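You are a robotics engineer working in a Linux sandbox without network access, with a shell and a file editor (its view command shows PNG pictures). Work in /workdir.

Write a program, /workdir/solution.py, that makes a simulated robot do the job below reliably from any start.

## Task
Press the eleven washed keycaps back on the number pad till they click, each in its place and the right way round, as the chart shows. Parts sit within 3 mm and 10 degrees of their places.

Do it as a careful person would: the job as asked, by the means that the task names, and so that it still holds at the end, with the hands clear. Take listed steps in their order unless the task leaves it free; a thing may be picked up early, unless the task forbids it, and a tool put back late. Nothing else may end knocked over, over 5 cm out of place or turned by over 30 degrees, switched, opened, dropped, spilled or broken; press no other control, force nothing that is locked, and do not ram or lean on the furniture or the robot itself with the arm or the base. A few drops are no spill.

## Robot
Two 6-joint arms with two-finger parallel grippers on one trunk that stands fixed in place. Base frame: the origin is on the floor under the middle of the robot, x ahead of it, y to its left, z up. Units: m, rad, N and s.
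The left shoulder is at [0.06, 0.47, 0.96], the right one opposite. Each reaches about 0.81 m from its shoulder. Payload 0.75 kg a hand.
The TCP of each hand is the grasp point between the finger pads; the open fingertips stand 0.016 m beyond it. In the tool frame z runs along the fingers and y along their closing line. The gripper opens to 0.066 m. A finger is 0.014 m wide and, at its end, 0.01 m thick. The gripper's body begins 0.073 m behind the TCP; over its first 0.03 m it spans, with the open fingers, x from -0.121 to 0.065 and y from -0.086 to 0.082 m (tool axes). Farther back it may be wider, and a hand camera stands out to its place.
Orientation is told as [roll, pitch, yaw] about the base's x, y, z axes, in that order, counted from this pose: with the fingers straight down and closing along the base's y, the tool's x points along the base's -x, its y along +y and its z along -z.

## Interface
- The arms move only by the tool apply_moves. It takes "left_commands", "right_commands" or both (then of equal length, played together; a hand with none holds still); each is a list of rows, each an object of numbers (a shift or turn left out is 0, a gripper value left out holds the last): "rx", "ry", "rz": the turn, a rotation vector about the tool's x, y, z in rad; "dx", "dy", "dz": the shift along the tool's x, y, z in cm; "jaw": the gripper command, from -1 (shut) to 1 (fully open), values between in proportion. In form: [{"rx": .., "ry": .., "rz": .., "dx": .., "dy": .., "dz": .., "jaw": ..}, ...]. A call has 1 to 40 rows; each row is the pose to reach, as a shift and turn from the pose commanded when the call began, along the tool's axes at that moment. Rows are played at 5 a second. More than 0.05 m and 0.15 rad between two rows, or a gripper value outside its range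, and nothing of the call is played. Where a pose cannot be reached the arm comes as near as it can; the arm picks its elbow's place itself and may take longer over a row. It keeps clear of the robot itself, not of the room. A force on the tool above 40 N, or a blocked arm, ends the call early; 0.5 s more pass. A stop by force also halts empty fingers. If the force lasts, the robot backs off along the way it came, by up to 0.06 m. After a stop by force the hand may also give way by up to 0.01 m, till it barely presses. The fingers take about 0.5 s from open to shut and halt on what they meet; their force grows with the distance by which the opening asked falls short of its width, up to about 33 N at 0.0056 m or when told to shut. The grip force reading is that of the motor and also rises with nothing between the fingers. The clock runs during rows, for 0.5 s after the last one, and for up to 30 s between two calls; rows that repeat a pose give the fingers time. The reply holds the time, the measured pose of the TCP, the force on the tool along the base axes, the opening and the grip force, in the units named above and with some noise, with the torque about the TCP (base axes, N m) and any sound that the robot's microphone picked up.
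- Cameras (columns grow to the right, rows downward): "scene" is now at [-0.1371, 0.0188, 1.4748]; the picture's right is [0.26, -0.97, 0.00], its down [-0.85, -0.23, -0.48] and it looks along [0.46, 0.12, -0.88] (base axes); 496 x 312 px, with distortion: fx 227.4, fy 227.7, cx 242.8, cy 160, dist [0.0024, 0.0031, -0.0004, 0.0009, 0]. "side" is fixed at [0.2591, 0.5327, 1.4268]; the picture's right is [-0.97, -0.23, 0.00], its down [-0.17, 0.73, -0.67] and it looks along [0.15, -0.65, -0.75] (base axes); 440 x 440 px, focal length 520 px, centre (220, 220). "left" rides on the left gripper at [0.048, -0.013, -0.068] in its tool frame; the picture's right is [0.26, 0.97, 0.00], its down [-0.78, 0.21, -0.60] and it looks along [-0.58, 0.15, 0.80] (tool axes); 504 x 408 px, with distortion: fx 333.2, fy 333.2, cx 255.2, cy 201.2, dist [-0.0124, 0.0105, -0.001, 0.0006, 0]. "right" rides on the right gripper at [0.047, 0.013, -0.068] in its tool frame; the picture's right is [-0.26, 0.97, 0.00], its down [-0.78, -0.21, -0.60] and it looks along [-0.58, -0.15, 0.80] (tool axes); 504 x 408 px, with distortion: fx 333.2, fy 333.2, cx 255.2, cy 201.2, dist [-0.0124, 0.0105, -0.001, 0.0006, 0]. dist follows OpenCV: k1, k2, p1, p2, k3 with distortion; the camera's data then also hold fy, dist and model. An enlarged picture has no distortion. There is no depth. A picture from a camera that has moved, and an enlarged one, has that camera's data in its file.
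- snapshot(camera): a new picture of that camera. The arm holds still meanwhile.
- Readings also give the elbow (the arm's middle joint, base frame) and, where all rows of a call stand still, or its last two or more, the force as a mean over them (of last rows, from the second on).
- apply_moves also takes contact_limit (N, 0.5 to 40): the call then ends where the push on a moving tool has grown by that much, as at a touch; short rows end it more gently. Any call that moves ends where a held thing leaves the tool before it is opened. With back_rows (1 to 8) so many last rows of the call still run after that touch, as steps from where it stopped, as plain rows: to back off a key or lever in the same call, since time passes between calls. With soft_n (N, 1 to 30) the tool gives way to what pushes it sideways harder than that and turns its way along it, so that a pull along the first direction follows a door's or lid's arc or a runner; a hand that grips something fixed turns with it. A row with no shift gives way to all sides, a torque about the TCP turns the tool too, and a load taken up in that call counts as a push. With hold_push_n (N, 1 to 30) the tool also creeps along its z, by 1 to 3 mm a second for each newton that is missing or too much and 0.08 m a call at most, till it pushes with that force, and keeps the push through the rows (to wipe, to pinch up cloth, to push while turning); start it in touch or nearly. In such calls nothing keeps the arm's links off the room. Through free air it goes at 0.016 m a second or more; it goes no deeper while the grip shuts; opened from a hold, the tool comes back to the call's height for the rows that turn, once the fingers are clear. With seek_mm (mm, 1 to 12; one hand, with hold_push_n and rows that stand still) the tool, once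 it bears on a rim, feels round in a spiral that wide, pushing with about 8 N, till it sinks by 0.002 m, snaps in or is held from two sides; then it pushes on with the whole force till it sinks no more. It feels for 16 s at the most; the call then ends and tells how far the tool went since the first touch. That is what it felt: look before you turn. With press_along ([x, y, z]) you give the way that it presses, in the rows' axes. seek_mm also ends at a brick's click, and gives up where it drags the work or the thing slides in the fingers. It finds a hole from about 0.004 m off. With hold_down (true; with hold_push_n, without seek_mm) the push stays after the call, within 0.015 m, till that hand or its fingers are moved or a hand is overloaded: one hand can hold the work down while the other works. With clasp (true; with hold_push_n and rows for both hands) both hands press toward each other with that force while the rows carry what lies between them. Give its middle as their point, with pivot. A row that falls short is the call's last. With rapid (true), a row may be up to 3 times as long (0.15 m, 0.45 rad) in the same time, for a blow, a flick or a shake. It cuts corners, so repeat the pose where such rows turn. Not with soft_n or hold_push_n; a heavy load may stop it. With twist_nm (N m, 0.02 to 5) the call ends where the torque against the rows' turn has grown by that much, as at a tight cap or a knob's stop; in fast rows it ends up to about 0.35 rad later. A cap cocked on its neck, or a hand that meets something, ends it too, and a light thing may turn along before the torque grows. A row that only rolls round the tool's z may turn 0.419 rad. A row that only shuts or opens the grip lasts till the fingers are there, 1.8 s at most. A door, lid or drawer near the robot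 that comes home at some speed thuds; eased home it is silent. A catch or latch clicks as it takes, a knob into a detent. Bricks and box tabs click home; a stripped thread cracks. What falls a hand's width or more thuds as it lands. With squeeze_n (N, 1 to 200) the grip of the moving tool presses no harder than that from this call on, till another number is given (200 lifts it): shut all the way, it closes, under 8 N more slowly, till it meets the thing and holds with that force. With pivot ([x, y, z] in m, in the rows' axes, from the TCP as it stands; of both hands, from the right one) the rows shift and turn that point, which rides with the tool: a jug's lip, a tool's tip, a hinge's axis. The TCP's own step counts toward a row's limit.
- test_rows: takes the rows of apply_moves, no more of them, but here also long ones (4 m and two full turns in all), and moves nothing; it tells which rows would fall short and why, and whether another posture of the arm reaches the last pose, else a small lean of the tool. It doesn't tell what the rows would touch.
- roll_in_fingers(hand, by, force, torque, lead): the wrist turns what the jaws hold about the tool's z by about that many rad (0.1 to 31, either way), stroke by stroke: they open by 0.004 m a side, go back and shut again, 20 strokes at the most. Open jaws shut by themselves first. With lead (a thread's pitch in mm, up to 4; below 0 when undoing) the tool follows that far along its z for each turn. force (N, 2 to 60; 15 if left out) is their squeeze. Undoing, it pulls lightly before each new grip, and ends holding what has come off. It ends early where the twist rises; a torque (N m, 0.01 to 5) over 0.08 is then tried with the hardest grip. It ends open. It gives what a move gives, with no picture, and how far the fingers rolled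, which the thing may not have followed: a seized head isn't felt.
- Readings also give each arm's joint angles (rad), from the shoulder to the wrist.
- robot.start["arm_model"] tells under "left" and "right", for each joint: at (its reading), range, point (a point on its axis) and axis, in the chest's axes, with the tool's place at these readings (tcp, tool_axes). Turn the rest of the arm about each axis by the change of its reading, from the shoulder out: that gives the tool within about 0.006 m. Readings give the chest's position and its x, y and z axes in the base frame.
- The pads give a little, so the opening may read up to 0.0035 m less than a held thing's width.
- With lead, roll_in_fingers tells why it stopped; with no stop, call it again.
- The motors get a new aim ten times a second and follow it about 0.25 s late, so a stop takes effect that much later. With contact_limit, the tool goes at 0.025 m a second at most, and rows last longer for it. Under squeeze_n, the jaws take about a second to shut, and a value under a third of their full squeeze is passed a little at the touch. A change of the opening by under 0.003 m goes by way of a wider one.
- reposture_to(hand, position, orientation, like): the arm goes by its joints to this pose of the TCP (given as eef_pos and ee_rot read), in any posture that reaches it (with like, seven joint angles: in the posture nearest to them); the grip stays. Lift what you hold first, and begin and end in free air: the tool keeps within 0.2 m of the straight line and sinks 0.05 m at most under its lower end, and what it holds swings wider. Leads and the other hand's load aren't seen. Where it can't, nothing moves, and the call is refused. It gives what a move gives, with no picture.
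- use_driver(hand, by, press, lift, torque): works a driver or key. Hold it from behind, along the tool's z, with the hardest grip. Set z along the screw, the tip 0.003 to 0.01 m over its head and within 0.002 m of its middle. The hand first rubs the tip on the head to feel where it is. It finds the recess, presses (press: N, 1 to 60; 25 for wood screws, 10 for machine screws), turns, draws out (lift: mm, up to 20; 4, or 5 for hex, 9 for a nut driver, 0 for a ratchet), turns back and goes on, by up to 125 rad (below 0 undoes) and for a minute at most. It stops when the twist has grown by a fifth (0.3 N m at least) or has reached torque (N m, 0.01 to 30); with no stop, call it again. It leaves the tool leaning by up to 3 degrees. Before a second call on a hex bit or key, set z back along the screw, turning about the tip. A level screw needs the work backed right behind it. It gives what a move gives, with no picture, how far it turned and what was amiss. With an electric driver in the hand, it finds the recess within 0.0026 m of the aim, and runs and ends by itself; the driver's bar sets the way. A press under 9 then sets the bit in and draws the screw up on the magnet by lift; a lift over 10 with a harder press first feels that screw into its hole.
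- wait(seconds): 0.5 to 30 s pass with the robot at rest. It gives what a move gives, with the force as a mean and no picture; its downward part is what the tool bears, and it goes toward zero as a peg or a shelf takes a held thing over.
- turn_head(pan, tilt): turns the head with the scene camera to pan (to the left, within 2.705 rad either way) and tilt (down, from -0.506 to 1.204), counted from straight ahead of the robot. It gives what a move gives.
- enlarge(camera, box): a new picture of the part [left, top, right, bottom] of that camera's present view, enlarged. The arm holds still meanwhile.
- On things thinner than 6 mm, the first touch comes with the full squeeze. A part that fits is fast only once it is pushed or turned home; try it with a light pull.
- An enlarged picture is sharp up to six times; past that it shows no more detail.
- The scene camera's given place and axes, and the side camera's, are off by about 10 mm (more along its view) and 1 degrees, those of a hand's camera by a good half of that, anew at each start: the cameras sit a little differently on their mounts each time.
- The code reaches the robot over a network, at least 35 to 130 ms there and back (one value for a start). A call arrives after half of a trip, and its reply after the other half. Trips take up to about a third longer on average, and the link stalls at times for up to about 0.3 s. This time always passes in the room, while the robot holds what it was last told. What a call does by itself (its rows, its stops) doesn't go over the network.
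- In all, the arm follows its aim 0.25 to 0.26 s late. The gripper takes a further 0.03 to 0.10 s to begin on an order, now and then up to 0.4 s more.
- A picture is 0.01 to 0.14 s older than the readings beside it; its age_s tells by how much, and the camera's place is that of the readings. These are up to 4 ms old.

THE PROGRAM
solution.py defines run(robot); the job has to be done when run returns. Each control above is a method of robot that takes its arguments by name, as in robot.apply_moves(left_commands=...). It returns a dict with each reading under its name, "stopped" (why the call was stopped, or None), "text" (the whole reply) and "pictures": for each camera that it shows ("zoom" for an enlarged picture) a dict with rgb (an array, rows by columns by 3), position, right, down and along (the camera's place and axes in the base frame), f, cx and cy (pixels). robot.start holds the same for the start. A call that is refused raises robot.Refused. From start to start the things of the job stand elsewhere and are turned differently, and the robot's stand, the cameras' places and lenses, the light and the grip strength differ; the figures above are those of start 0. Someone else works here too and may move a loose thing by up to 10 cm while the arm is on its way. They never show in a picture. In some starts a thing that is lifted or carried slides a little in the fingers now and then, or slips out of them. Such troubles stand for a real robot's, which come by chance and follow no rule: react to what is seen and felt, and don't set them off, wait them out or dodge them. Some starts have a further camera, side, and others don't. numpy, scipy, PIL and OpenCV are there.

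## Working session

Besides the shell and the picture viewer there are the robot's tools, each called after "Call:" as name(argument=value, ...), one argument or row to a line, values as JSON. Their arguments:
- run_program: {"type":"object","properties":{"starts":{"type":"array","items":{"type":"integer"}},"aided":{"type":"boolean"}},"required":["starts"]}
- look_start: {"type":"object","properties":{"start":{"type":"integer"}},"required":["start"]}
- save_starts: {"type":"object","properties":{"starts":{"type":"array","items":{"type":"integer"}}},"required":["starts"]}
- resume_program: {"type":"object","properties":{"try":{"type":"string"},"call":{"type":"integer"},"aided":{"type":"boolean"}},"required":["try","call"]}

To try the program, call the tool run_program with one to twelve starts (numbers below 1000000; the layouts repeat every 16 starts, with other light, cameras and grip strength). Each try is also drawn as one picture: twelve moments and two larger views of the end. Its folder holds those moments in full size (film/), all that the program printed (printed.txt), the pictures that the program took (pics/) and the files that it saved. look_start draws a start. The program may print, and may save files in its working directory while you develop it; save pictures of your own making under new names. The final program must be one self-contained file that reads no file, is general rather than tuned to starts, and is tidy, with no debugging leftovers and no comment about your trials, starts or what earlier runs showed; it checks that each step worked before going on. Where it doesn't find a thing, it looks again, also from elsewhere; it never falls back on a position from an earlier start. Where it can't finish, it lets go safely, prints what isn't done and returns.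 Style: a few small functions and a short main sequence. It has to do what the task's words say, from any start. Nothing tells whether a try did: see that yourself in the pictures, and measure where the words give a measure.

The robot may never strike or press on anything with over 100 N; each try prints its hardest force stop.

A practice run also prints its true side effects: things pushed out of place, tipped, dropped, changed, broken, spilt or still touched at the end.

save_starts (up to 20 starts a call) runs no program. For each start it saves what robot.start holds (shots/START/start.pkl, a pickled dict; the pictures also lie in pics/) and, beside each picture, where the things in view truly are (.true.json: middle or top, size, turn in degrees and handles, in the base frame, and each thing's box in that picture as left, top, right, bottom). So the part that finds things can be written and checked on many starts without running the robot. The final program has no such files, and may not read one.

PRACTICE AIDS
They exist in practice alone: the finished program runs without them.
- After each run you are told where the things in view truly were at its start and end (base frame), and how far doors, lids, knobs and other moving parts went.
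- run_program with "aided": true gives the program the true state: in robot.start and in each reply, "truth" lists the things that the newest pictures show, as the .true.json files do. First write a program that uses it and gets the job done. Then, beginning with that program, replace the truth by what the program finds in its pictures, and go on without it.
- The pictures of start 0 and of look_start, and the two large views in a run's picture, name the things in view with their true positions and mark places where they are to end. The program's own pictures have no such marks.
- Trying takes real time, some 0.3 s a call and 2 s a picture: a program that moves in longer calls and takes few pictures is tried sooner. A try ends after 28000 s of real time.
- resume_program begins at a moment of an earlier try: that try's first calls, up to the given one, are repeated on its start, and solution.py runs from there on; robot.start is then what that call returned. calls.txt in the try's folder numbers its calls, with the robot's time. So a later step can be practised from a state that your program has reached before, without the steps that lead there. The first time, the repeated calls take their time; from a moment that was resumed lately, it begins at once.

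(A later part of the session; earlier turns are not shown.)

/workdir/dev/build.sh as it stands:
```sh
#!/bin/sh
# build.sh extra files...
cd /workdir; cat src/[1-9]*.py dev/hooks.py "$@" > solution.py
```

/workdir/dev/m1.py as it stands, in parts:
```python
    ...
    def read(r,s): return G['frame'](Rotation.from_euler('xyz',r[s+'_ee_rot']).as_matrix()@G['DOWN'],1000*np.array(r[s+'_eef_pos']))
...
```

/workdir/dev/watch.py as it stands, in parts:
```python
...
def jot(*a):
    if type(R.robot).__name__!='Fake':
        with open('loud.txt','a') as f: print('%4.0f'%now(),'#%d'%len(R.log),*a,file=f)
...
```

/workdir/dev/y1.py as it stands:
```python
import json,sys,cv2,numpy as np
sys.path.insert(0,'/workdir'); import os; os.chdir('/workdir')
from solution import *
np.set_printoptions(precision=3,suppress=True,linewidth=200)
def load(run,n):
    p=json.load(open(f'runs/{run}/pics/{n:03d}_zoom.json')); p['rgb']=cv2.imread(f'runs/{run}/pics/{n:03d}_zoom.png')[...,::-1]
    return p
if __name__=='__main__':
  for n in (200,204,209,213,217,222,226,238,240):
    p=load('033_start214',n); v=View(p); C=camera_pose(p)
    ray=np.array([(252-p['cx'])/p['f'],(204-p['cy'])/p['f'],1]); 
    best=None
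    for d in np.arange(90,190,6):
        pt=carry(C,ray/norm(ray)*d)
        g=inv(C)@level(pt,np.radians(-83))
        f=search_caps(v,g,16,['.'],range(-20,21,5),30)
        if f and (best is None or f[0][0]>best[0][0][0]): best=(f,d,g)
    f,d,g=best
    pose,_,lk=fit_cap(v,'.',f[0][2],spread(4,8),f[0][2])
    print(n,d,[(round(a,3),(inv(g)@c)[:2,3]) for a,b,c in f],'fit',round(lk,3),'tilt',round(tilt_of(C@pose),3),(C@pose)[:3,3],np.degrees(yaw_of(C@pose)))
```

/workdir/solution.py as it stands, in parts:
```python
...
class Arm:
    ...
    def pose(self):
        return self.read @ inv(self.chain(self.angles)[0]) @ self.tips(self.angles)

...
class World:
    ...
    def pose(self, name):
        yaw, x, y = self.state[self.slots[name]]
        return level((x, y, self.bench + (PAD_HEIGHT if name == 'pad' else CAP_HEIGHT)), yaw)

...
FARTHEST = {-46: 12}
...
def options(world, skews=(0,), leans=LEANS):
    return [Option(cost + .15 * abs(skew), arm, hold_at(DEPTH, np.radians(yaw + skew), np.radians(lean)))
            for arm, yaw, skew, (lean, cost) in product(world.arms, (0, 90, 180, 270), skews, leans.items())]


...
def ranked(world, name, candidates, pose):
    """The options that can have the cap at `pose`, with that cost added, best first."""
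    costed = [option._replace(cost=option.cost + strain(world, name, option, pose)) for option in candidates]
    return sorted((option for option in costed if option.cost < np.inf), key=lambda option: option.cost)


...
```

```bash
cd /workdir/dev; export OMP_NUM_THREADS=1 OPENBLAS_NUM_THREADS=1; time python3 y12.py
```

```text
Counter({'ok': 1735, 'out of reach': 25}) [ 1.585  4.961 99.   ]
7 5 out of reach 99 [640. -30.] pad [484.  98.] 99
14 5 out of reach 99 [659. -21.] pad [531. -68.] -73
14 7 out of reach 99 [649.  25.] pad [531. -68.] -73
28 9 out of reach 99 [631.  26.] pad [536.  94.] -69
31 6 out of reach 99 [664. -45.] pad [ 548. -159.] 62
42 9 out of reach 99 [656.  51.] pad [518. -44.] -63
51 8 out of reach 99 [658.  56.] pad [557. -85.] -88
55 3 out of reach 99 [643.  13.] pad [531.  90.] -101
82 4 out of reach 99 [669.  13.] pad [569.  85.] -102
84 7 out of reach 99 [634. -23.] pad [508.  99.] -70
93 6 out of reach 99 [507. 251.] pad [567. -12.] -15
93 9 out of reach 99 [635. 191.] pad [567. -12.] -15
96 1 out of reach 99 [649. -25.] pad [508.  48.] -82
101 8 out of reach 99 [659.  45.] pad [557. -69.] 103
104 3 out of reach 99 [661.  32.] pad [533.  35.] -102
107 1 out of reach 99 [627.   1.] pad [489. -32.] 1
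real	4m34.491s
user	8m56.805s
sys	0m0.097s
```

```bash
cd /workdir; sed -n '60,90p' dev/watch.py; cat > dev/x15.py <<'E'
_plan=plan; FORCED=set()
def plan(world,name):
    if name not in FORCED and name in '0.6891':
        FORCED.add(name)
        o=ranked(world,name,options(world,(0,-18,18,-36,36),FARTHEST),world.pose(name))
        if o and o[0].cost<19:
            print('forced',name,round(o[0].cost,1)); jot('forced',name,round(o[0].cost,1)); return o[0],False
    return _plan(world,name)
E
sh dev/build.sh dev/watch.py dev/x15.py; python3 -c "import ast;ast.parse(open('solution.py').read())"
```

```text
def snapshot_state():
    return pickle.dumps(({k:v for k,v in vars(W).items() if k not in ('arms','last')},[{k:v for k,v in vars(a).items() if k!='robot'} for a in W.arms],R.truth))
def restore(robot,run,call):
    start,snap=pickle.load(open(f'/workdir/runs/{run}/snap.pkl','rb')); state,arms,truth=pickle.loads(snap[call])
    robot.start=start; robot.truth={**truth,**robot.truth}
    A=[Arm(robot,v['side']) for v in arms]
    for a,v in zip(A,arms): vars(a).update(v)
    w=World(A); vars(w).update(state)
    for n,a in enumerate(A): a.errors=w.state[12*n:12*n+12]
    return w
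def main(robot):
    global R; R=robot
    try: job(robot)
    finally: pickle.dump((robot.start,SNAP),open('snap.pkl','wb'))
```

Call:
run_program(
  starts=[10,1],
  aided=true,
)

```text
start 10: the program ran to its end; ended at 1095 s after 653 calls; force stops 0; side effects: none; picture: runs/036_start10/film.png
truly, at the start (base frame, m): number pad middle [0.537, -0.025, 0.754], turned -74.0 degrees; nine keycap middle [0.644, 0.074, 0.746], turned 94.0 degrees; eight keycap middle [0.421, 0.043, 0.746], turned -79.0 degrees; seven keycap middle [0.51, -0.15, 0.746], turned 153.0 degrees; six keycap middle [0.5, -0.197, 0.746], turned -57.0 degrees; five keycap middle [0.441, -0.045, 0.746], turned -177.0 degrees; four keycap middle [0.427, -0.096, 0.746], turned 17.0 degrees; three keycap middle [0.534, 0.174, 0.746], turned -80.0 degrees; two keycap middle [0.422, -0.163, 0.746], turned -44.0 degrees; one keycap middle [0.518, 0.101, 0.746], turned -132.0 degrees; point keycap middle [0.486, 0.162, 0.746], turned 138.0 degrees; zero keycap middle [0.622, -0.135, 0.746], turned 150.0 degrees; new memory stick middle [0.43, 0.33, 0.763], turned -90.0 degrees; new memory stick middle [0.47, 0.33, 0.763], turned -90.0 degrees; new clock cell middle [0.533, 0.314, 0.758], turned -90.0 degrees; small gold heatsink middle [0.568, 0.24, 0.747], turned -82.0 degrees
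truly, at the end (base frame, m): number pad middle [0.533, -0.027, 0.754], turned -73.0 degrees; nine keycap middle [0.55, -0.032, 0.763], turned -74.0 degrees; eight keycap middle [0.545, -0.013, 0.763], turned -74.0 degrees; seven keycap middle [0.539, 0.005, 0.763], turned -73.0 degrees; six keycap middle [0.532, -0.037, 0.763], turned -76.0 degrees; five keycap middle [0.527, -0.019, 0.763], turned -73.0 degrees; four keycap middle [0.521, -0.001, 0.763], turned -74.0 degrees; three keycap middle [0.514, -0.043, 0.763], turned -70.0 degrees; two keycap middle [0.508, -0.024, 0.763], turned -73.0 degrees; one keycap middle [0.503, -0.006, 0.763], turned -80.0 degrees; point keycap middle [0.496, -0.048, 0.763], turned -71.0 degrees; zero keycap middle [0.487, -0.021, 0.763], turned -74.0 degrees; new memory stick middle [0.43, 0.33, 0.763], turned -90.0 degrees; new memory stick middle [0.47, 0.33, 0.763], turned -90.0 degrees; new clock cell middle [0.533, 0.314, 0.758], turned -90.0 degrees; red graphics card middle [0.59, 0.373, 0.786], turned -90.0 degrees
forced 0 16.2
forced . 13.5
forced 6 16.2
forced 8 13.5
advance('7',): it is not where it was
forced 9 17.4
forced 1 16.2
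Not pressed on: none
calls 653 pictures 179 cpu 50

start 1: the program ran to its end; ended at 1871 s after 1298 calls; force stops 0; side effects: key one on the floor; picture: runs/036_start1/film.png
truly, at the start (base frame, m): number pad middle [0.511, -0.091, 0.754], turned -100.0 degrees; nine keycap middle [0.474, -0.008, 0.746], turned -157.0 degrees; eight keycap middle [0.597, 0.037, 0.746], turned -78.0 degrees; seven keycap middle [0.522, -0.19, 0.746], turned -113.0 degrees; six keycap middle [0.562, -0.315, 0.746], turned 10.0 degrees; five keycap middle [0.458, -0.188, 0.746], turned 43.0 degrees; four keycap middle [0.425, -0.254, 0.746], turned -57.0 degrees; three keycap middle [0.504, 0.087, 0.746], turned -74.0 degrees; two keycap middle [0.476, -0.314, 0.746], turned -10.0 degrees; one keycap middle [0.486, 0.042, 0.746], turned 147.0 degrees; point keycap middle [0.543, 0.021, 0.746], turned -146.0 degrees; zero keycap middle [0.579, -0.199, 0.746], turned -123.0 degrees; new memory stick middle [0.43, 0.23, 0.763], turned -90.0 degrees; new memory stick middle [0.47, 0.23, 0.763], turned -90.0 degrees; new clock cell middle [0.533, 0.214, 0.758], turned -90.0 degrees; small gold heatsink middle [0.568, 0.14, 0.747], turned -82.0 degrees
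truly, at the end (base frame, m): number pad middle [0.511, -0.095, 0.754], turned -101.0 degrees; nine keycap middle [0.524, -0.107, 0.763], turned -101.0 degrees; eight keycap middle [0.527, -0.088, 0.763], turned -100.0 degrees; seven keycap middle [0.531, -0.069, 0.763], turned -96.0 degrees; six keycap middle [0.505, -0.103, 0.763], turned -98.0 degrees; five keycap middle [0.508, -0.085, 0.763], turned -101.0 degrees; four keycap middle [0.512, -0.066, 0.763], turned -101.0 degrees; three keycap middle [0.486, -0.1, 0.763], turned -104.0 degrees; two keycap middle [0.49, -0.081, 0.763], turned -98.0 degrees; one keycap middle [-0.413, 0.484, 0.006], turned -5.0 degrees; point keycap middle [0.467, -0.096, 0.763], turned -100.0 degrees; zero keycap middle [0.473, -0.068, 0.763], turned -100.0 degrees; new memory stick middle [0.43, 0.23, 0.763], turned -90.0 degrees; new memory stick middle [0.47, 0.23, 0.763], turned -90.0 degrees; red graphics card middle [0.59, 0.273, 0.786], turned -90.0 degrees; new clock cell middle [0.533, 0.214, 0.758], turned -90.0 degrees
forced 0 15.8
forced . 17.2
advance('.',): out of reach
advance('.',): it is not where it was
advance('5',): the cap does not click
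forced 6 14.9
advance('6',): out of reach
forced 8 17.2
forced 9 14.1
forced 1 18.9
advance('1',): stopped in row 7 (left hand): the held thing left the tool; the commanded pose is now the measured one
advance('1',): the cap is nowhere to be seen
advance('1',): the cap is nowhere to be seen
Not pressed on: 1
calls 1298 pictures 737 cpu 516
```

```bash
cd /workdir; cat src/[1-9]*.py > solution.py; grep -n -A9 "forced 1" runs/036_start1/loud.txt | cut -c1-200; grep -n -A6 "forced [.6]" runs/036_start1/loud.txt | cut -c1-170; cat dev/pr.py
```

```text
69: 772 #498 forced 1 18.9
70- 804 #515   held yaw -144 lean -46 roll -3 xy [-5.2 -2.9] low -8.4 w 19.6 n12
71- 815 #520   ^ stopped in row 7 (left hand): the held thing left the tool;  T[ 93 -68  37] t4
72- 861 #554   lies False T[-432 -315  244] t38
73-1292 #870   lies False T[-364 -995 -763] t180
74-1292 #882   ^ the cap is nowhere to be seen T[-364 -995 -763] t180
75-1292 #882 == 3 left cost 1.0 yaw -90 lean 0 rol at [509.  93.] RELAY
76-1342 #905   held yaw -90 lean -1 roll -1 xy [0.1 1.5] low -9.1 w 16.2 n7
77-1342 #905   put down at tilt 24
78-1351 #908   let go yaw -90 lean -1 roll -1 xy [0.1 1.5] low -9.1 from xyz [-92.1 -24.3 -14.3] rot [ 23.  -5. -20.] elbow 0.99 n2
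14: 191 #111 forced . 17.2
15- 209 #123   ^ out of reach T[-128   55  -23] t0
16- 209 #123 == . left cost 2.6 yaw 90 lean -30 ro at [550.  29.] RELAY
17- 223 #128   ^ it is not where it was T[-66 129 -23] t0
18- 227 #130   found . upright T[-66 129 -23] t0
19- 227 #130 == . right cost 5.3 yaw -180 lean -40  at [615. -44.] 
20- 247 #140   held yaw 180 lean -40 roll 0 xy [-4.4  0.1] low -8.9 w 15.5 n7
--
36: 427 #266 forced 6 14.9
37- 436 #271   ^ out of reach T[200  92 -23] t0
38- 436 #271 == 6 right cost 4.2 yaw -90 lean 0 rol at [ 575. -307.] 
39- 450 #281   held yaw -90 lean 0 roll 1 xy [-0.1  1.5] low -8.0 w 15.9 n11
40- 475 #296   let go yaw -90 lean 0 roll 1 xy [0.  1.6] low -8.0 from xyz [ 0.6 -0.3  8.9] rot [0. 0. 0.] elbow 0.65 n6
41- 480 #301   lies xyz [ 0.  -0.2  1.4] rot [-0.  0.  2.] T[-1 -2 -5] t0
42- 487 #306 click 6
import pickle,sys,re,numpy as np
N=dict(zip('0123456789.','zero one two three four five six seven eight nine point'.split()),pad='number')
run,name,a,b=sys.argv[1:5]
start,log=pickle.load(open(f'runs/{run}/log.pkl','rb'))
for i in range(int(a),int(b)):
    n,k,r=log[i]; T={t['name'].split()[0]:t for t in r.get('truth') or []}
    side='left' if 'left_commands' in k else 'right'
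    heard=re.findall('^heard.*',r['text'],re.M); t=T.get(N[name]); p=T.get('number')
    print(i+1,n[:5],'%.1f'%r.get('t',0),*( [side[0],np.round(np.array(r[side+'_eef_pos'])*1e3,1),r[side+'_ft_force'],'w%.1f'%(r[side+'_width']*1e3)] if n=='apply_moves' else []),heard or '',t and (t['centre'],t['foot_top_z'],t['yaw'],t['tilt']) or '',p and p['yaw'] or '')
```

```bash
cd /workdir; ls runs | tail -20; python3 dev/pr.py 036_start1 1 505 560 | cut -c1-260
```

```text
034_start230
034_start231
034_start232
034_start233
034_start234
034_start235
035_start236
035_start237
035_start238
035_start239
035_start240
035_start241
035_start242
035_start243
035_start244
035_start245
035_start246
035_start247
036_start1
036_start10
506 apply 788.5 l [477.6  27.6 767.9] [1.3, -3.3, -0.7] w34.2  ([0.486, 0.042, 0.746], [0.74, 0.751], 147.0, 0) -101.0
507 apply 790.4 l [476.7  27.4 764.4] [-0.3, -0.7, -1.8] w34.2  ([0.486, 0.042, 0.746], [0.74, 0.751], 147.0, 0) -101.0
508 apply 792.4 l [476.4  29.3 763.9] [-1.9, 2.1, -0.8] w34.2  ([0.486, 0.042, 0.746], [0.74, 0.751], 147.0, 0) -101.0
509 apply 794.4 l [477.9  27.3 766.9] [0.9, -0.2, 0.1] w34.2  ([0.486, 0.042, 0.746], [0.74, 0.751], 147.0, 0) -101.0
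510 apply 796.4 l [479.5  29.7 765.7] [-2.4, 3.4, 0.6] w34.2  ([0.486, 0.042, 0.746], [0.74, 0.751], 147.0, 0) -101.0
511 apply 798.4 l [477.7  28.3 767.4] [-2.9, 3.8, 0.4] w34.2  ([0.486, 0.042, 0.746], [0.74, 0.751], 147.0, 0) -101.0
512 apply 800.4 l [477.9  27.3 766.2] [0.6, -0.8, -0.1] w34.2  ([0.486, 0.042, 0.746], [0.74, 0.751], 147.0, 0) -101.0
513 apply 802.7 l [478.2  27.9 767. ] [0.3, 0.4, 0.6] w19.6  ([0.485, 0.042, 0.746], [0.74, 0.753], 150.0, 3) -101.0
514 apply 803.5 l [478.2  27.9 767.1] [-0.1, 0.2, 0.3] w19.6  ([0.485, 0.042, 0.747], [0.74, 0.753], 150.0, 3) -101.0
515 enlar 0.0  ([0.485, 0.042, 0.747], [0.74, 0.753], 150.0, 3) -101.0
516 apply 809.0 l [ 402.5 -151.   795.2] [-2.8, 5.4, 2.8] w19.5  ([0.411, -0.144, 0.778], [0.771, 0.785], 86.0, 8) -101.0
517 apply 810.4 l [ 402.8 -151.9  774.4] [-3.0, 6.0, 0.6] w19.5  ([0.412, -0.145, 0.758], [0.75, 0.765], 86.0, 8) -101.0
518 apply 812.7 l [ 401.1 -151.5  759.8] [-2.4, 5.2, 1.7] w15.2  ([0.406, -0.138, 0.746], [0.74, 0.753], 116.0, 4) -101.0
519 apply 814.5 l [ 405.  -154.5  820.3] [4.9, -8.5, -1.6] w15.3  ([0.41, -0.142, 0.806], [0.8, 0.813], 116.0, 4) -101.0
520 repos 815.3  ([0.41, -0.141, 0.806], [0.799, 0.812], 116.0, 4) -101.0
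521 apply 819.9 l [316.8 284.1 974.3] [2.4, -2.7, 0.5] w15.3  ([0.303, 0.29, 0.964], [0.955, 0.973], 160.0, 29) -101.0
522 apply 822.3 l [ 282.   423.3 1021.4] [-1.6, 0.2, -1.8] w15.3  ([0.267, 0.421, 1.013], [1.003, 1.023], 175.0, 39) -101.0
523 apply 826.1 r [ 400.9 -168.1  949.5] [-3.4, -3.3, -1.9] w66.2  ([0.268, 0.421, 1.013], [1.003, 1.023], 175.0, 38) -101.0
524 enlar 0.0  ([0.268, 0.421, 1.013], [1.003, 1.023], 175.0, 38) -101.0
525 enlar 0.0  ([0.268, 0.421, 1.013], [1.003, 1.023], 175.0, 38) -101.0
526 enlar 0.0  ([0.268, 0.421, 1.013], [1.003, 1.023], 175.0, 38) -101.0
527 enlar 0.0  ([0.268, 0.421, 1.013], [1.003, 1.023], 175.0, 38) -101.0
528 enlar 0.0  ([0.268, 0.421, 1.013], [1.003, 1.023], 175.0, 38) -101.0
529 apply 834.0 r [ 344.3 -238.3  948.8] [-0.3, 0.1, 0.3] w66.2  ([0.268, 0.421, 1.013], [1.003, 1.023], 175.0, 38) -101.0
530 enlar 0.0  ([0.268, 0.421, 1.013], [1.003, 1.023], 175.0, 38) -101.0
531 enlar 0.0  ([0.268, 0.421, 1.013], [1.003, 1.023], 175.0, 38) -101.0
532 enlar 0.0  ([0.268, 0.421, 1.013], [1.003, 1.023], 175.0, 38) -101.0
533 enlar 0.0  ([0.268, 0.421, 1.013], [1.003, 1.023], 175.0, 38) -101.0
534 enlar 0.0  ([0.268, 0.421, 1.013], [1.003, 1.023], 175.0, 38) -101.0
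535 apply 841.1 r [ 472.  -243.2  946.1] [-1.4, -1.8, -1.4] w66.2  ([0.268, 0.421, 1.013], [1.003, 1.023], 175.0, 38) -101.0
536 enlar 0.0  ([0.268, 0.421, 1.013], [1.003, 1.023], 175.0, 38) -101.0
537 enlar 0.0  ([0.268, 0.421, 1.013], [1.003, 1.023], 175.0, 38) -101.0
538 enlar 0.0  ([0.268, 0.421, 1.013], [1.003, 1.023], 175.0, 38) -101.0
539 enlar 0.0  ([0.268, 0.421, 1.013], [1.003, 1.023], 175.0, 38) -101.0
540 apply 847.0 r [ 470.7 -157.5  935.7] [-3.7, -1.8, -2.3] w66.2  ([0.268, 0.421, 1.013], [1.003, 1.023], 175.0, 38) -101.0
541 enlar 0.0  ([0.268, 0.421, 1.013], [1.003, 1.023], 175.0, 38) -101.0
542 enlar 0.0  ([0.268, 0.421, 1.013], [1.003, 1.023], 175.0, 38) -101.0
543 enlar 0.0  ([0.268, 0.421, 1.013], [1.003, 1.023], 175.0, 38) -101.0
544 enlar 0.0  ([0.268, 0.421, 1.013], [1.003, 1.023], 175.0, 38) -101.0
545 enlar 0.0  ([0.268, 0.421, 1.013], [1.003, 1.023], 175.0, 38) -101.0
546 apply 853.5 r [ 351.  -112.4  948.7] [-1.6, -2.0, -0.1] w66.2  ([0.268, 0.421, 1.013], [1.003, 1.023], 175.0, 38) -101.0
547 enlar 0.0  ([0.268, 0.421, 1.013], [1.003, 1.023], 175.0, 38) -101.0
548 enlar 0.0  ([0.268, 0.421, 1.013], [1.003, 1.023], 175.0, 38) -101.0
549 enlar 0.0  ([0.268, 0.421, 1.013], [1.003, 1.023], 175.0, 38) -101.0
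550 enlar 0.0  ([0.268, 0.421, 1.013], [1.003, 1.023], 175.0, 38) -101.0
551 enlar 0.0  ([0.268, 0.421, 1.013], [1.003, 1.023], 175.0, 38) -101.0
552 apply 861.3 r [ 522.7 -130.   881. ] [4.6, 2.2, 0.9] w66.2  ([0.268, 0.421, 1.013], [1.003, 1.023], 175.0, 38) -101.0
553 enlar 0.0  ([0.268, 0.421, 1.013], [1.003, 1.023], 175.0, 38) -101.0
554 enlar 0.0  ([0.268, 0.421, 1.013], [1.003, 1.023], 175.0, 38) -101.0
555 enlar 0.0  ([0.268, 0.421, 1.013], [1.003, 1.023], 175.0, 38) -101.0
556 enlar 0.0  ([0.268, 0.421, 1.013], [1.003, 1.023], 175.0, 38) -101.0
557 enlar 0.0  ([0.268, 0.421, 1.013], [1.003, 1.023], 175.0, 38) -101.0
558 enlar 0.0  ([0.268, 0.421, 1.013], [1.003, 1.023], 175.0, 38) -101.0
559 enlar 0.0  ([0.268, 0.421, 1.013], [1.003, 1.023], 175.0, 38) -101.0
560 apply 870.7 r [ 525.8 -157.6  842.3] [2.2, 1.2, -0.4] w66.2  ([0.268, 0.421, 1.013], [1.003, 1.023], 175.0, 38) -101.0
```

```bash
cd /workdir; wc -l src/*.py; cat src/80_skills.py
```

```text
   32 src/10_head.py
   70 src/15_legends.py
   99 src/20_geometry.py
  294 src/30_vision.py
  200 src/35_shapes.py
  222 src/40_arm.py
  128 src/50_world.py
   85 src/55_moving.py
  259 src/60_looking.py
  167 src/70_planning.py
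  184 src/80_skills.py
  103 src/90_main.py
 1843 total
# ---------------------------------------------------------------- handling

def sighted(world, name, pose):
    if pose is None:
        world.lose(name)
        raise Setback('it is not where it was')
    return pose


def close_on_cap(arm):
    """Grips lightly: a hard grip would shoot the cap out by its sloping sides."""
    arm.grip(0, SQUEEZE)
    for _ in range(4):
        width = arm.width
        arm.play([arm.command])
        if width - arm.width < .3:
            break


def above(pose, rise):
    """A pose on the way down to a grip, from which the camera has the cap in sight."""
    return shift(0, 0, rise / 2) @ pose @ shift(0, 0, -rise / 2)


def pick(world, name):
    (_, arm, hold, gap), direct = plan(world, name)
    width = span(name, hold) + gap
    world.failures.append(world.pose(name) @ hold)
    make_room(world, arm)
    travel(world, arm, above(world.pose(name) @ hold, 42), width=width + 10)
    cap = sighted(world, name, see_cap(world, arm, name))
    arm.lower_to(shift(0, 0, DEPTH + 7) @ cap @ hold, width)
    cap = sighted(world, name, see_cap(world, arm, name))
    for last in (False, False, True):
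        if not arm.settle(cap @ hold, 1.5, .8):
            raise Setback('the fingers do not get down beside the cap')
        close_on_cap(arm)
        arm.holding, arm.held, arm.direct = name, inv(arm.pose) @ cap, False
        world.known.discard(name)
        see_held(arm)
        if abs((inv(arm.held) - hold)[2, 3]) < 1.4 or last:
            break
        cap = level((arm.pose @ arm.held)[:3, 3], yaw_of(arm.pose @ arm.held))
        world.put(name, cap)
        arm.holding = None
        arm.grip(width)
    arm.direct = direct
    world.failures.pop()


def retrieve(world, name):
    """Takes up a cap that lies askew."""
    holds, planned = pinches(world, name), world.askew[name]
    if not holds:
        raise Setback('out of reach')
    _, arm, hold, gap = holds[0]
    pose = planned @ hold
    world.failures.append(pose)
    world.state[world.slots[name]] = 0, *pose[:2, 3]
    make_room(world, arm)
    travel(world, arm, above(pose, 42), width=span(name, hold) + 22)
    for rise, wider in ((22, 12), (8, 0)):
        if not (see_askew_again(world, arm, name, world.askew[name]) and alike(world.askew[name], planned)):
            raise Setback('it does not lie as it did')
        _, _, hold, gap = pinch(world, name, pose[:3, :3])
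        pose = world.askew[name] @ hold
        arm.lower_to(above(pose, rise), span(name, hold) + gap + wider)
    arm.settle(pose, 1.5, .7)
    close_on_cap(arm)
    arm.holding, arm.held, arm.direct = name, inv(arm.pose) @ world.askew[name], False
    world.lose(name)
    arm.move(shift(0, 0, 16) @ arm.pose, pace=8)
    world.failures.clear()


def let_go(arm):
    arm.grip(arm.width + 5)
    arm.holding = None
    arm.move(shift(0, 0, 22) @ arm.pose, pace=10)


def put_down(world, arm):
    """Stands the held cap on the bench."""
    there = resting_place(world, arm)
    goal = there @ inv(arm.held)
    travel(world, arm, shift(0, 0, 10) @ goal, 42)
    arm.settle(goal, 3, 1.5)
    world.put(arm.holding, there)
    if tilt_of(there) > .3:
        world.lose(arm.holding)
    let_go(arm)


def over_seat(world, arm, pad, rise=0):
    """The hand's pose from which to let its cap go: with the cap level, or as nearly as the arm can."""
    foot = shift(0, 0, -CAP_HEIGHT)
    goal = pad @ shift(*SEATS[arm.holding]) @ shift(0, 0, release_height(world, arm.holding, inv(arm.held)) + rise)
    for tilt in sorted(product(np.radians([0, 3, -3, 6, -6, 10, -10]), repeat=2), key=norm):
        pose = goal @ foot @ twist([*tilt, 0, 0, 0, 0]) @ inv(arm.held @ foot)
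        if arm.posture(pose) is not None:
            return pose
    raise Setback('out of reach')


def aim(world, arm):
    """Looks at the held cap and at the pad, and gives the pad's pose."""
    see_held(arm)
    view = look_at_pad(world, arm)
    view.hide(arm.in_camera @ arm.held, cap_corners(arm.holding) * 1.05)
    world.nudge('pad')
    return sighted(world, 'pad', see_pad(world, arm, view))


def set_on_stem(world, arm):
    """Lets the held cap go close over its stem."""
    name, arm.direct = arm.holding, False
    travel(world, arm, over_seat(world, arm, world.pose('pad'), 16), 42)
    pad = aim(world, arm)
    if release_height(world, name, inv(arm.held)) > 12:
        raise Setback('the cap sits too deep between the fingers')
    for rise in (10, 5):
        arm.lower_to(over_seat(world, arm, pad, rise))
    pad = aim(world, arm)
    for slack in (1, 1.2, 1.4, 1.6):
        arm.settle(over_seat(world, arm, pad), .9 * slack, 1.8)
        pad = aim(world, arm)
        foot = arm.held @ shift(0, 0, -CAP_HEIGHT)
        miss = untwist(inv(over_seat(world, arm, pad) @ foot) @ arm.pose @ foot)
        if norm(miss[3:5]) < 1.3 * slack and miss[5] < 2.5 * slack and norm(miss[:3]) < .08 * slack:
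            world.lose(name, world.seat(name))
            world.seated.add(name)
            return let_go(arm)
    raise Setback('the cap does not come to rest over its stem')


def see_on_stem(world, arm, name):
    """The cap's pose in the room if it lies on its stem, about level and the right way round, else None."""
    view = look_at_pad(world, arm)
    view.hide(world.expect(arm, 'pad')[0] @ shift(*SEATS[name]) @ shift(0, 0, 2), cap_corners(name))
    world.nudge('pad')
    seat = sighted(world, 'pad', see_pad(world, arm, view)) @ shift(*SEATS[name])
    view = arm.look(rectangle(seat, (18, 18)))
    likeness, pose = locate_cap(view, name, inv(arm.camera) @ seat @ shift(0, 0, 1))
    miss = untwist(inv(seat) @ arm.camera @ pose)
    straight = norm(miss[:2]) < .12 and abs(miss[2]) < (.17 if name in world.clicked else .14)
    return seat @ twist(miss) if likeness > .92 and norm(miss[3:5]) < 2.5 and miss[5] < 3.5 and straight else None


def pressing(world, name):
    """How best to bring the fingertips onto a cap that lies on its stem: (arm, hold)."""
    seat, holds = world.seat(name) @ shift(0, 0, 1), []
    for cost, arm, hold, _ in options(world, (0, 45)):
        hold = shift(*DRIFT * hold[:2, 2], DEPTH) @ hold
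        change = (arm.pose - seat @ hold)[:3]
        holds.append(Option(min(cost, 3 + cost / 4) + norm(change) / 20 + norm(change[:, :3]), arm, hold))
    for _, arm, hold, _ in ranked(world, name, holds, seat):
        return arm, hold
    raise Setback('out of reach')


def press(world, name):
    """Presses a cap that lies on its stem with the shut fingertips, harder and harder till it clicks or they slide."""
    arm, hold = pressing(world, name)
    make_room(world, arm)
    travel(world, arm, world.seat(name) @ shift(0, 0, 22) @ hold, 42, 46)
    cap = see_on_stem(world, arm, name)
    if cap is None:
        world.lose(name, world.seat(name))
        raise Setback('the cap does not lie on its stem')
    seat, clicks = world.seat(name), arm.clicks
    top = level(cap[:3, 3], yaw_of(seat)) @ hold
    arm.settle(shift(0, 0, 4.5) @ top, 1.2, 2.5, width=0)
    arm.push(shift(0, 0, -3) @ top, 0)
    for force in (4, 10, 15, 20):
        if arm.clicks == clicks and norm((arm.pose - top)[:2, 3]) < 4.5 - force / 10:
            arm.push(top, force)
    arm.move(shift(0, 0, 22) @ top)
    if arm.clicks == clicks and world.loose >= 0:
        world.failures.append(top)
        raise Setback('the cap does not click')
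    world.clicked.add(name)
    world.failures.clear()
```

```bash
cd /workdir; cat src/10_head.py src/40_arm.py src/55_moving.py src/90_main.py
```

```text
"""Press the eleven keycaps back onto the number pad.

Lengths are in mm. A pose is a 4x4 matrix. A cap's frame lies in the middle of its top face and the
pad's frame over key 5 at the height of the key tops, both with y toward the top of the legends and
z up. A hand's frame lies between its fingertips, with the tool's axes.
"""
import base64
import re
from collections import namedtuple
from contextlib import suppress
from functools import cache
from itertools import combinations, product

import cv2
import numpy as np
from numpy.lib.stride_tricks import sliding_window_view
from numpy.linalg import inv, norm
from scipy.sparse import csr_matrix
from scipy.spatial.transform import Rotation

PITCH = 19.05
SEATS = {name: np.array([x * PITCH, y * PITCH, 0.]) for name, (x, y) in {
    '7': (-1, 1), '8': (0, 1), '9': (1, 1), '4': (-1, 0), '5': (0, 0), '6': (1, 0),
    '1': (-1, -1), '2': (0, -1), '3': (1, -1), '0': (-.5, -2), '.': (1, -2),
    'Num': (-1, 2), '/': (0, 2), '*': (1, 2), '-': (2, 2), '+': (2, .5), 'Ent': (2, -1.5)}.items()}
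CAPS, FIXED = list(SEATS)[:11], list(SEATS)[11:]
CAP_HEIGHT, PAD_HEIGHT = 11.5, 29.
STEM_MIDDLE = np.array([0., 0., -9.])
PAD_MIDDLE, PAD_HALF = np.array([9.5, 3., 0.]), np.array([46., 60.])
OPEN, TIP = 66., 6.
DOWN = np.diag([-1., 1., -1.])

# ---------------------------------------------------------------- arms

JOINTS = [0, 1, 3, 4, 5, 6]
NEARLY_STRAIGHT, EMPTY = .3, 6.
FINGERTIPS = shift(2.7, 0, 16)
# How far a joint's command must lead its angle to turn it down or up (rad), and its stiffness (N mm/rad).
LEADS = np.array([[-5.5, 5.5], [-35, -7], [-15, -3.5], [-3, 3], [-2.5, 2.5], [-7, 7]]) / 1000
STIFFNESS = np.array([43, 265, 227, 10, 37, 10]) * 1000.


class Setback(Exception):
    """A step did not work out."""


class Missing(Setback):
    """A thing was looked for everywhere in vain."""


class Arm:
    """One arm with its hand camera. Poses are those of the fingertips as they truly stand."""

    def __init__(self, robot, side):
        self.robot, self.side = robot, side
        start, model = robot.start, robot.start['arm_model'][side]
        chest = frame(np.array(start['chest axes']).T, 1000 * np.array(start['chest position']))
        axes = np.array(model['axis'])[JOINTS] @ chest[:3, :3].T
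        self.axes = axes / norm(axes, axis=1)[:, None]
        self.points = carry(chest, 1000 * np.array(model['point'])[JOINTS])
        self.rest, self.limits = np.array(model['at'])[JOINTS], np.array(model['range'])[JOINTS]
        self.rest_pose = chest @ frame(Rotation.from_matrix(np.array(model['tool_axes']).T).as_matrix(),
                                       1000 * np.array(model['tcp']))
        self.outward, self.clicks, self.pops = np.sign(self.points[0, 1]), 0, []
        self.take(start)
        self.in_camera = inv(camera_pose(start['pictures'][side])) @ self.read @ FINGERTIPS
        self.errors = np.zeros(12)
        self.trim, self.unsure = np.zeros(6), 1.
        self.command = self.led(self.angles, 0)
        self.holding, self.held, self.direct = None, None, False

    def take(self, reply):
        """Notes the readings of a reply."""
        turn = Rotation.from_euler('xyz', reply[self.side + '_ee_rot']).as_matrix() @ DOWN
        self.read = frame(turn, 1000 * np.array(reply[self.side + '_eef_pos']))
        self.angles = self.solve(self.read)
        self.width = 1000 * reply[self.side + '_width']
        self.touching = reply[self.side + '_ft_force'][2] > 4
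        heard = ' '.join(re.findall('^heard.*', reply['text'], re.MULTILINE))
        self.clicks += len(re.findall('snap|click', heard))
        self.pops += [(reply['t'], *(self.read @ FINGERTIPS)[:3, 3])] * heard.count('pop')
        self.stopped = reply['stopped']

    def call(self, control, **arguments):
        try:
            self.take(control(**arguments))
        except self.robot.Refused as refusal:
            raise Setback(refusal) from refusal

    def chain(self, angles):
        """The TCP's pose at these joint angles, and each joint's twist about the base's origin."""
        pose, twists = np.eye(4), []
        for axis, point, angle in zip(self.axes, self.points, angles - self.rest):
            twists.append(np.r_[pose[:3, :3] @ axis, pose[:3, :3] @ point + pose[:3, 3]])
            turn = rotation(axis * angle)
            pose = pose @ frame(turn, point - turn @ point)
        twists = np.array(twists)
        return pose @ self.rest_pose, np.c_[twists[:, :3], np.cross(twists[:, 3:], twists[:, :3])].T

    def solve(self, goal):
        """The joint angles, elbow up, that put the TCP at `goal`; the arm is straight if that is too far."""
        axes, motion = self.axes, goal @ inv(self.rest_pose)
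        shoulder, elbow, wrist = self.points[[1, 2, 4]]
        upper, fore, out = elbow - shoulder, wrist - elbow, carry(motion, wrist) - shoulder
        bend = np.arccos(min(1, (out @ out - upper @ upper - fore @ fore) / (2 * norm(upper) * norm(fore))))
        bend -= angle_about(axes[2], upper, fore)
        swing = angle_about(axes[0], upper + fore, out)
        dip = angle_about(axes[1], upper + rotation(axes[2] * bend) @ fore, out @ rotation(axes[0] * swing))
        left = (rotation(axes[0] * swing) @ rotation(axes[1] * (dip + bend))).T @ motion[:3, :3]
        roll = angle_about(axes[3], axes[5], left @ axes[5])
        left = rotation(-axes[3] * roll) @ left
        pitch = angle_about(axes[4], axes[5], left @ axes[5])
        spin = angle_about(axes[5], axes[4], rotation(-axes[4] * pitch) @ left @ axes[4])
        return wrapped(self.rest + (swing, dip, bend, roll, pitch, spin))

    def tips(self, angles):
        """Where the fingertips stand at these joint readings."""
        return self.chain(angles + self.errors[:6])[0] @ FINGERTIPS @ twist(self.errors[6:])

    @property
    def pose(self):
        return self.read @ inv(self.chain(self.angles)[0]) @ self.tips(self.angles)

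    @property
    def camera(self):
        return self.pose @ inv(self.in_camera)

    def posture(self, pose):
        """The joint readings that put the fingertips at `pose`, or None if it is out of reach."""
        angles = self.solve(pose @ inv(FINGERTIPS @ twist(self.errors[6:]))) - self.errors[:6]
        inside = (angles > self.limits[:, 0] + .04).all() and (angles < self.limits[:, 1] - .04).all()
        return angles if inside and min(angles[2], angles[4]) > NEARLY_STRAIGHT else None

    def play(self, commands, width=None, **options):
        """Commands a list of joint angles, one a row, and raises if the arm is stopped."""
        steps, last = [], self.command
        for angles in commands:
            change = untwist(inv(self.chain(last)[0]) @ self.chain(angles)[0])
            count = int(max(norm(change[:3]) / .14, norm(change[3:]) / 42)) + 1
            steps += [last + (angles - last) * part / count for part in range(1, count + 1)]
            last = angles
        for first in range(0, len(steps), 20):
            base, rows = inv(self.chain(self.command)[0]), []
            for angles in steps[first:first + 20]:
                row = untwist(base @ self.chain(angles)[0]) * (1, 1, 1, .1, .1, .1)
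                rows.append(dict(zip(('rx', 'ry', 'rz', 'dx', 'dy', 'dz'), row.round(6).tolist())))
                if width is not None:
                    rows[-1]['jaw'] = float(np.clip(2 * width / OPEN - 1, -1, 1))
            self.call(self.robot.apply_moves, **{self.side + '_commands': rows}, **options)
            self.command = self.angles if self.stopped else angles
            if self.stopped or self.holding and self.width < EMPTY:
                raise Setback(self.stopped or 'the fingers are empty')

    def reset(self, angles):
        """Commands a posture outright, where rows would count from a command that is not known."""
        pose = self.chain(self.led(angles, 0))[0]
        self.call(self.robot.reposture_to, hand=self.side, position=(pose[:3, 3] / 1000).tolist(),
                  orientation=Rotation.from_matrix(pose[:3, :3] @ DOWN).as_euler('xyz').tolist(),
                  like=np.insert(angles, 2, 0).tolist())
        self.command = self.led(angles, 0)

    def led(self, angles, way):
        """The command that brings the joints to `angles` when they turn that way, or holds them there."""
        return angles + self.trim + LEADS.mean(1) + np.ptp(LEADS, axis=1) / 2 * np.clip(way / 5e-4, -1, 1)

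    def line(self, start, goal, pace):
        """Postures that take the TCP straight from one posture to another, `pace` mm a row."""
        here, there = self.chain(start)[0], self.chain(goal)[0]
        turn = max(norm(untwist(inv(here) @ there)[:3]), *np.abs(goal - start))
        count = int(max(norm(there[:3, 3] - here[:3, 3]) / pace, turn / .12)) + 1
        path = []
        for part in np.arange(1, count) / count:
            angles = start + part * (goal - start)
            pose = frame(self.chain(angles)[0][:3, :3], here[:3, 3] + part * (there - here)[:3, 3])
            straight = self.solve(pose)
            path.append(straight if straight[2] > NEARLY_STRAIGHT and abs(straight[5] - angles[5]) < 1 else angles)
        return path + [goal]

    def follow(self, postures, pace=25, width=None):
        """Goes straight through postures, and ends in the middle of the joints' slack, where they don't creep."""
        commands, last = [], self.angles
        for posture in postures:
            for n, angles in enumerate(self.line(last, posture, pace)):
                commands += [self.led(last, angles - last)] * (n == 0) + [self.led(angles, angles - last)]
                last = angles
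        self.play(commands + commands[-1:] * 2 + [self.led(last, 0)], width)

    def reach(self, pose):
        angles = self.posture(pose)
        if angles is None:
            raise Setback('out of reach')
        return angles

    def move(self, *poses, pace=25, width=None):
        """Goes to within a few mm of each pose in turn."""
        self.follow([self.reach(pose) for pose in poses], pace, width)

    def jacobian(self, angles):
        """How the fingertips move with each joint."""
        pose, twists = self.chain(angles + self.errors[:6])
        return twists[3:] + np.cross(twists[:3].T, (pose @ FINGERTIPS)[:3, 3]).T

    def run_up(self, angles, drop):
        """A turn of every joint that, in sum, lowers the fingertips by `drop`."""
        way = np.array([3, 0, 10, 0, 0, 10]) / 1000 * min(1, drop / 4)
        jacobian = self.jacobian(angles)
        way[[1, 3, 4]] = np.linalg.solve(jacobian[:, [1, 3, 4]], (0, 0, -drop) - jacobian @ way)
        return way

    def lower_to(self, pose, width=None):
        """Comes down onto a pose, always with the same run-up, so that friction takes the same toll."""
        angles = self.reach(pose)
        self.unsure += min(1, 3 * np.abs(angles - self.angles).max()) + .05
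        self.follow([angles - self.run_up(angles, 5), angles], width=width)
        if not self.touching:
            self.unsure /= 1 + self.unsure
            self.trim = (self.trim + self.unsure * (angles - self.angles).clip(-.008, .008)).clip(-.014, .014)

    def settle(self, pose, across, upright, width=None):
        """Lowers the fingertips onto a pose until the readings show them that near to it, or they touch something."""
        for slack in np.linspace(1, 1.6, 9):
            self.lower_to(pose, width)
            miss = (pose - self.pose)[:3, 3]
            if norm(miss[:2]) < across * slack and abs(miss[2]) < upright * slack:
                return True
            if self.touching:
                break
        return False

    def push(self, pose, force):
        """Bears down with about that many newtons on what stands at `pose`."""
        angles = self.reach(pose)
        self.play([self.led(angles, self.run_up(angles, 5)) - self.jacobian(angles)[2] * force / STIFFNESS] * 2)

    def grip(self, width, squeeze=200):
        self.play([self.command], width, squeeze_n=squeeze)

    def look(self, points=None, zoom=6):
        """A picture of these points of the room, or of all that the camera sees."""
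        whole = self.robot.start['pictures'][self.side]
        size = np.array(whole['rgb'].shape[1::-1])
        box = np.r_[0, 0, size]
        if points is not None:
            seen = carry(inv(self.camera), points)
            pixels = ((whole['cx'], whole['cy']) + whole['f'] * seen[:, :2] / np.maximum(seen[:, 2:], 1)).clip(0, size)
            half = size / 2 * np.clip((np.ptp(pixels, axis=0) / size).max(), 1 / zoom, 1)
            middle = np.clip((pixels.min(0) + pixels.max(0)) / 2, half, size - half)
            box = np.r_[middle - half, middle + half]
        view = View(self.robot.enlarge(camera=self.side, box=[round(edge) for edge in box])['pictures']['zoom'])
        for side in (1, -1):
            view.hide(self.in_camera, finger_corners(self.width - .8, side, 55) + (0, 0, .4))
        return view


# ---------------------------------------------------------------- getting about

BODY = np.array(list(product(np.linspace(-124, 62, 8), np.linspace(-86, 86, 7), (-89, -119))))


def clash(world, pose, width, margin=0., ignore=()):
    """A cost for how badly the hand is in the way of things at this pose."""
    points = carry(pose, np.vstack([BODY, finger_points(width)]))
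    deep = margin - world.heights(points, ignore).min()
    low = world.bench + 40 - points[:len(BODY), 2].min()
    return (6 + min(deep, 20) if deep > 0 else 0) + .3 * world.trespass(points) + .1 * max(low, 0)


def travel(world, arm, goal, height=50, width=None):
    """Goes up, across and down to `goal`, as low as is clear of everything."""
    routes = []
    for lift in (0, 15, 35, 60, 100, 150):
        ends = [arm.posture(at_height(pose, world.bench + height + lift)) for pose in (arm.pose, goal)]
        if any(angles is None for angles in ends):
            continue
        poses = [arm.tips(angles) for angles in arm.line(*ends, 20)]
        cost = max(clash(world, pose, max(arm.width, width or 0), 7) for pose in poses)
        routes.append((cost + lift / 200, ends))
        if cost < .1:
            break
    if not routes:
        raise Setback('out of reach')
    postures = [arm.angles] + min(routes, key=lambda route: route[0])[1] + [arm.reach(goal)]
    arm.follow([angles for last, angles in zip(postures, postures[1:]) if np.abs(angles - last).max() > .002],
               width=width)


def parking(arm):
    return hand((280, arm.outward * 420, 1000), 0)


def park(world, arm):
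    if norm((arm.pose - parking(arm))[:3, 3]) > 40:
        travel(world, arm, parking(arm))


def make_room(world, arm):
    for other in world.arms:
        if other is not arm:
            park(world, other)


def bearing(arm, point):
    return np.arctan2(*(point - arm.points[0])[1::-1])


def view_from(world, arm, point, distance, turn=0., leans=(.15, -.1, -.3, -.5)):
    """Takes the hand's camera to about that distance from a point; tells whether it could."""
    for farther, part, lean in product((1, 1.3, 1.7), (1, .5, 0), leans):
        back = distance * farther
        pose = hand(point, bearing(arm, point) + turn * part, lean) @ shift(.34 * back - 45, 0, 84 - .94 * back)
        angles = arm.posture(pose)
        if angles is not None and angles[2] > .55 and clash(world, pose, OPEN, 25) < 1:
            make_room(world, arm)
            travel(world, arm, pose, width=None if arm.holding else OPEN)
            return True
    return False


def nearest_arm(world, point):
    """The arm that is busy with a cap, else the one that is best placed for this point."""
    return min(world.arms, key=lambda arm: (
        not arm.holding, norm(point - arm.points[1]) + .15 * norm(point - arm.pose[:3, 3])))


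def draw_back(world, arm):
    """Lifts a hand that has met with a setback, and takes note if its cap is gone."""
    stopped = arm.stopped
    if arm.holding and (arm.width < EMPTY or 'left the tool' in str(stopped)):
        world.lose(arm.holding, arm.pose)
        arm.holding = None
    for height in (50, 30):
        angles = arm.posture(at_height(arm.pose, world.bench + height))
        if angles is not None and (stopped or arm.pose[2, 3] < world.bench + height - 10):
            arm.follow([angles])
            break
    if stopped or np.abs(arm.command - arm.angles).max() > .08:
        arm.reset(arm.angles)


# ---------------------------------------------------------------- the job

ORDER = '0.456827913'
ROUNDS, STEPS = 2, 40


def find_on_pad(world, name, turn):
    """Looks for a cap on its own stem, then askew anywhere on the pad; tells whether it is found."""
    middle, last = carry(world.pose('pad'), PAD_MIDDLE), world.pose(name)[:3, 3]
    arm = nearest_arm(world, middle)
    if not view_from(world, arm, middle, 190, turn):
        return False
    if see_on_stem(world, arm, name) is not None:
        world.seated.add(name)
        return True
    points = list(carry(world.pose('pad'), PAD_MIDDLE + list(product((-31, 0, 31), (-46, -15, 15, 46), [-4]))))
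    points += [np.r_[last[:2], points[0][2]]] * on_pad(world, last, 0)
    return spot_askew(world, arm, name, sorted(points, key=lambda point: norm((point - last)[:2])))


def look_for(world, name):
    """Finds a cap that has gone from where it was, beginning nearby."""
    last = world.pose(name)[:3, 3]
    if not (on_pad(world, last, 10) and find_on_pad(world, name, 0) or find_on_bench(world, name, last[:2], 100)
            or find_on_pad(world, name, 1.2) or find_on_bench(world, name, last[:2], 400)
            or find_on_pad(world, name, -1.2)):
        raise Missing('the cap is nowhere to be seen')


def advance(world, name):
    """Takes the next step with a cap, whatever state things are in."""
    arm = next((arm for arm in world.arms if arm.holding), None)
    if 'pad' not in world.known:
        find_pad(world)
    elif arm and arm.direct:
        set_on_stem(world, arm)
    elif arm:
        put_down(world, arm)
    elif name in world.seated:
        press(world, name)
    elif name in world.known:
        pick(world, name)
    elif name in world.askew:
        retrieve(world, name)
    else:
        look_for(world, name)


def attempt(world, step, *arguments):
    """Takes a step; after a setback it gets the hands clear. Gives the setback, or None."""
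    try:
        return step(world, *arguments)
    except Setback as setback:
        print(f'{step.__name__}{arguments}: {setback}')
        for arm in world.arms * 2:
            with suppress(Setback):
                draw_back(world, arm)
        return setback


def survey(world):
    for arm in world.arms:
        arm.reset(arm.reach(parking(arm)))
    find_pad(world)
    for arm in sorted(world.arms, key=lambda arm: norm((arm.pose - world.pose('pad'))[:3, 3])):
        calibrate(world, arm)
    find_caps(world)


def fasten(world):
    """Presses caps again, from where the last pop was heard outward, till the one that came loose has clicked."""
    _, *place = max(pop for arm in world.arms for pop in arm.pops)
    near = sorted(world.clicked, key=lambda name: norm(world.seat(name)[:3, 3] - place))
    for name in near[:3] + near[:6] + near:
        if world.loose > 0 and name in world.clicked:
            attempt(world, advance, name)


def fit_caps_on(world):
    """Works on each cap till it has clicked, can't be found, or has taken too many steps."""
    steps = dict.fromkeys(ORDER, STEPS)
    while name := next((name for name in ORDER if steps[name] and name not in world.clicked), None):
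        steps[name] = 0 if isinstance(attempt(world, advance, name), Missing) else steps[name] - 1
        if name in world.clicked and world.loose > 0:
            fasten(world)


def withdraw(world, arm):
    if arm.holding:
        put_down(world, arm)
    park(world, arm)


def run(robot):
    world = World([Arm(robot, side) for side in ('left', 'right')])
    if any(attempt(world, survey) is None for _ in range(3)):
        for _ in range(ROUNDS):
            fit_caps_on(world)
    for arm in world.arms:
        any(attempt(world, withdraw, arm) is None for _ in range(3))
    print('Not pressed on:', ' '.join(name for name in CAPS if name not in world.clicked) or 'none')
    if world.loose > 0:
        print('Come loose again:', world.loose)
```

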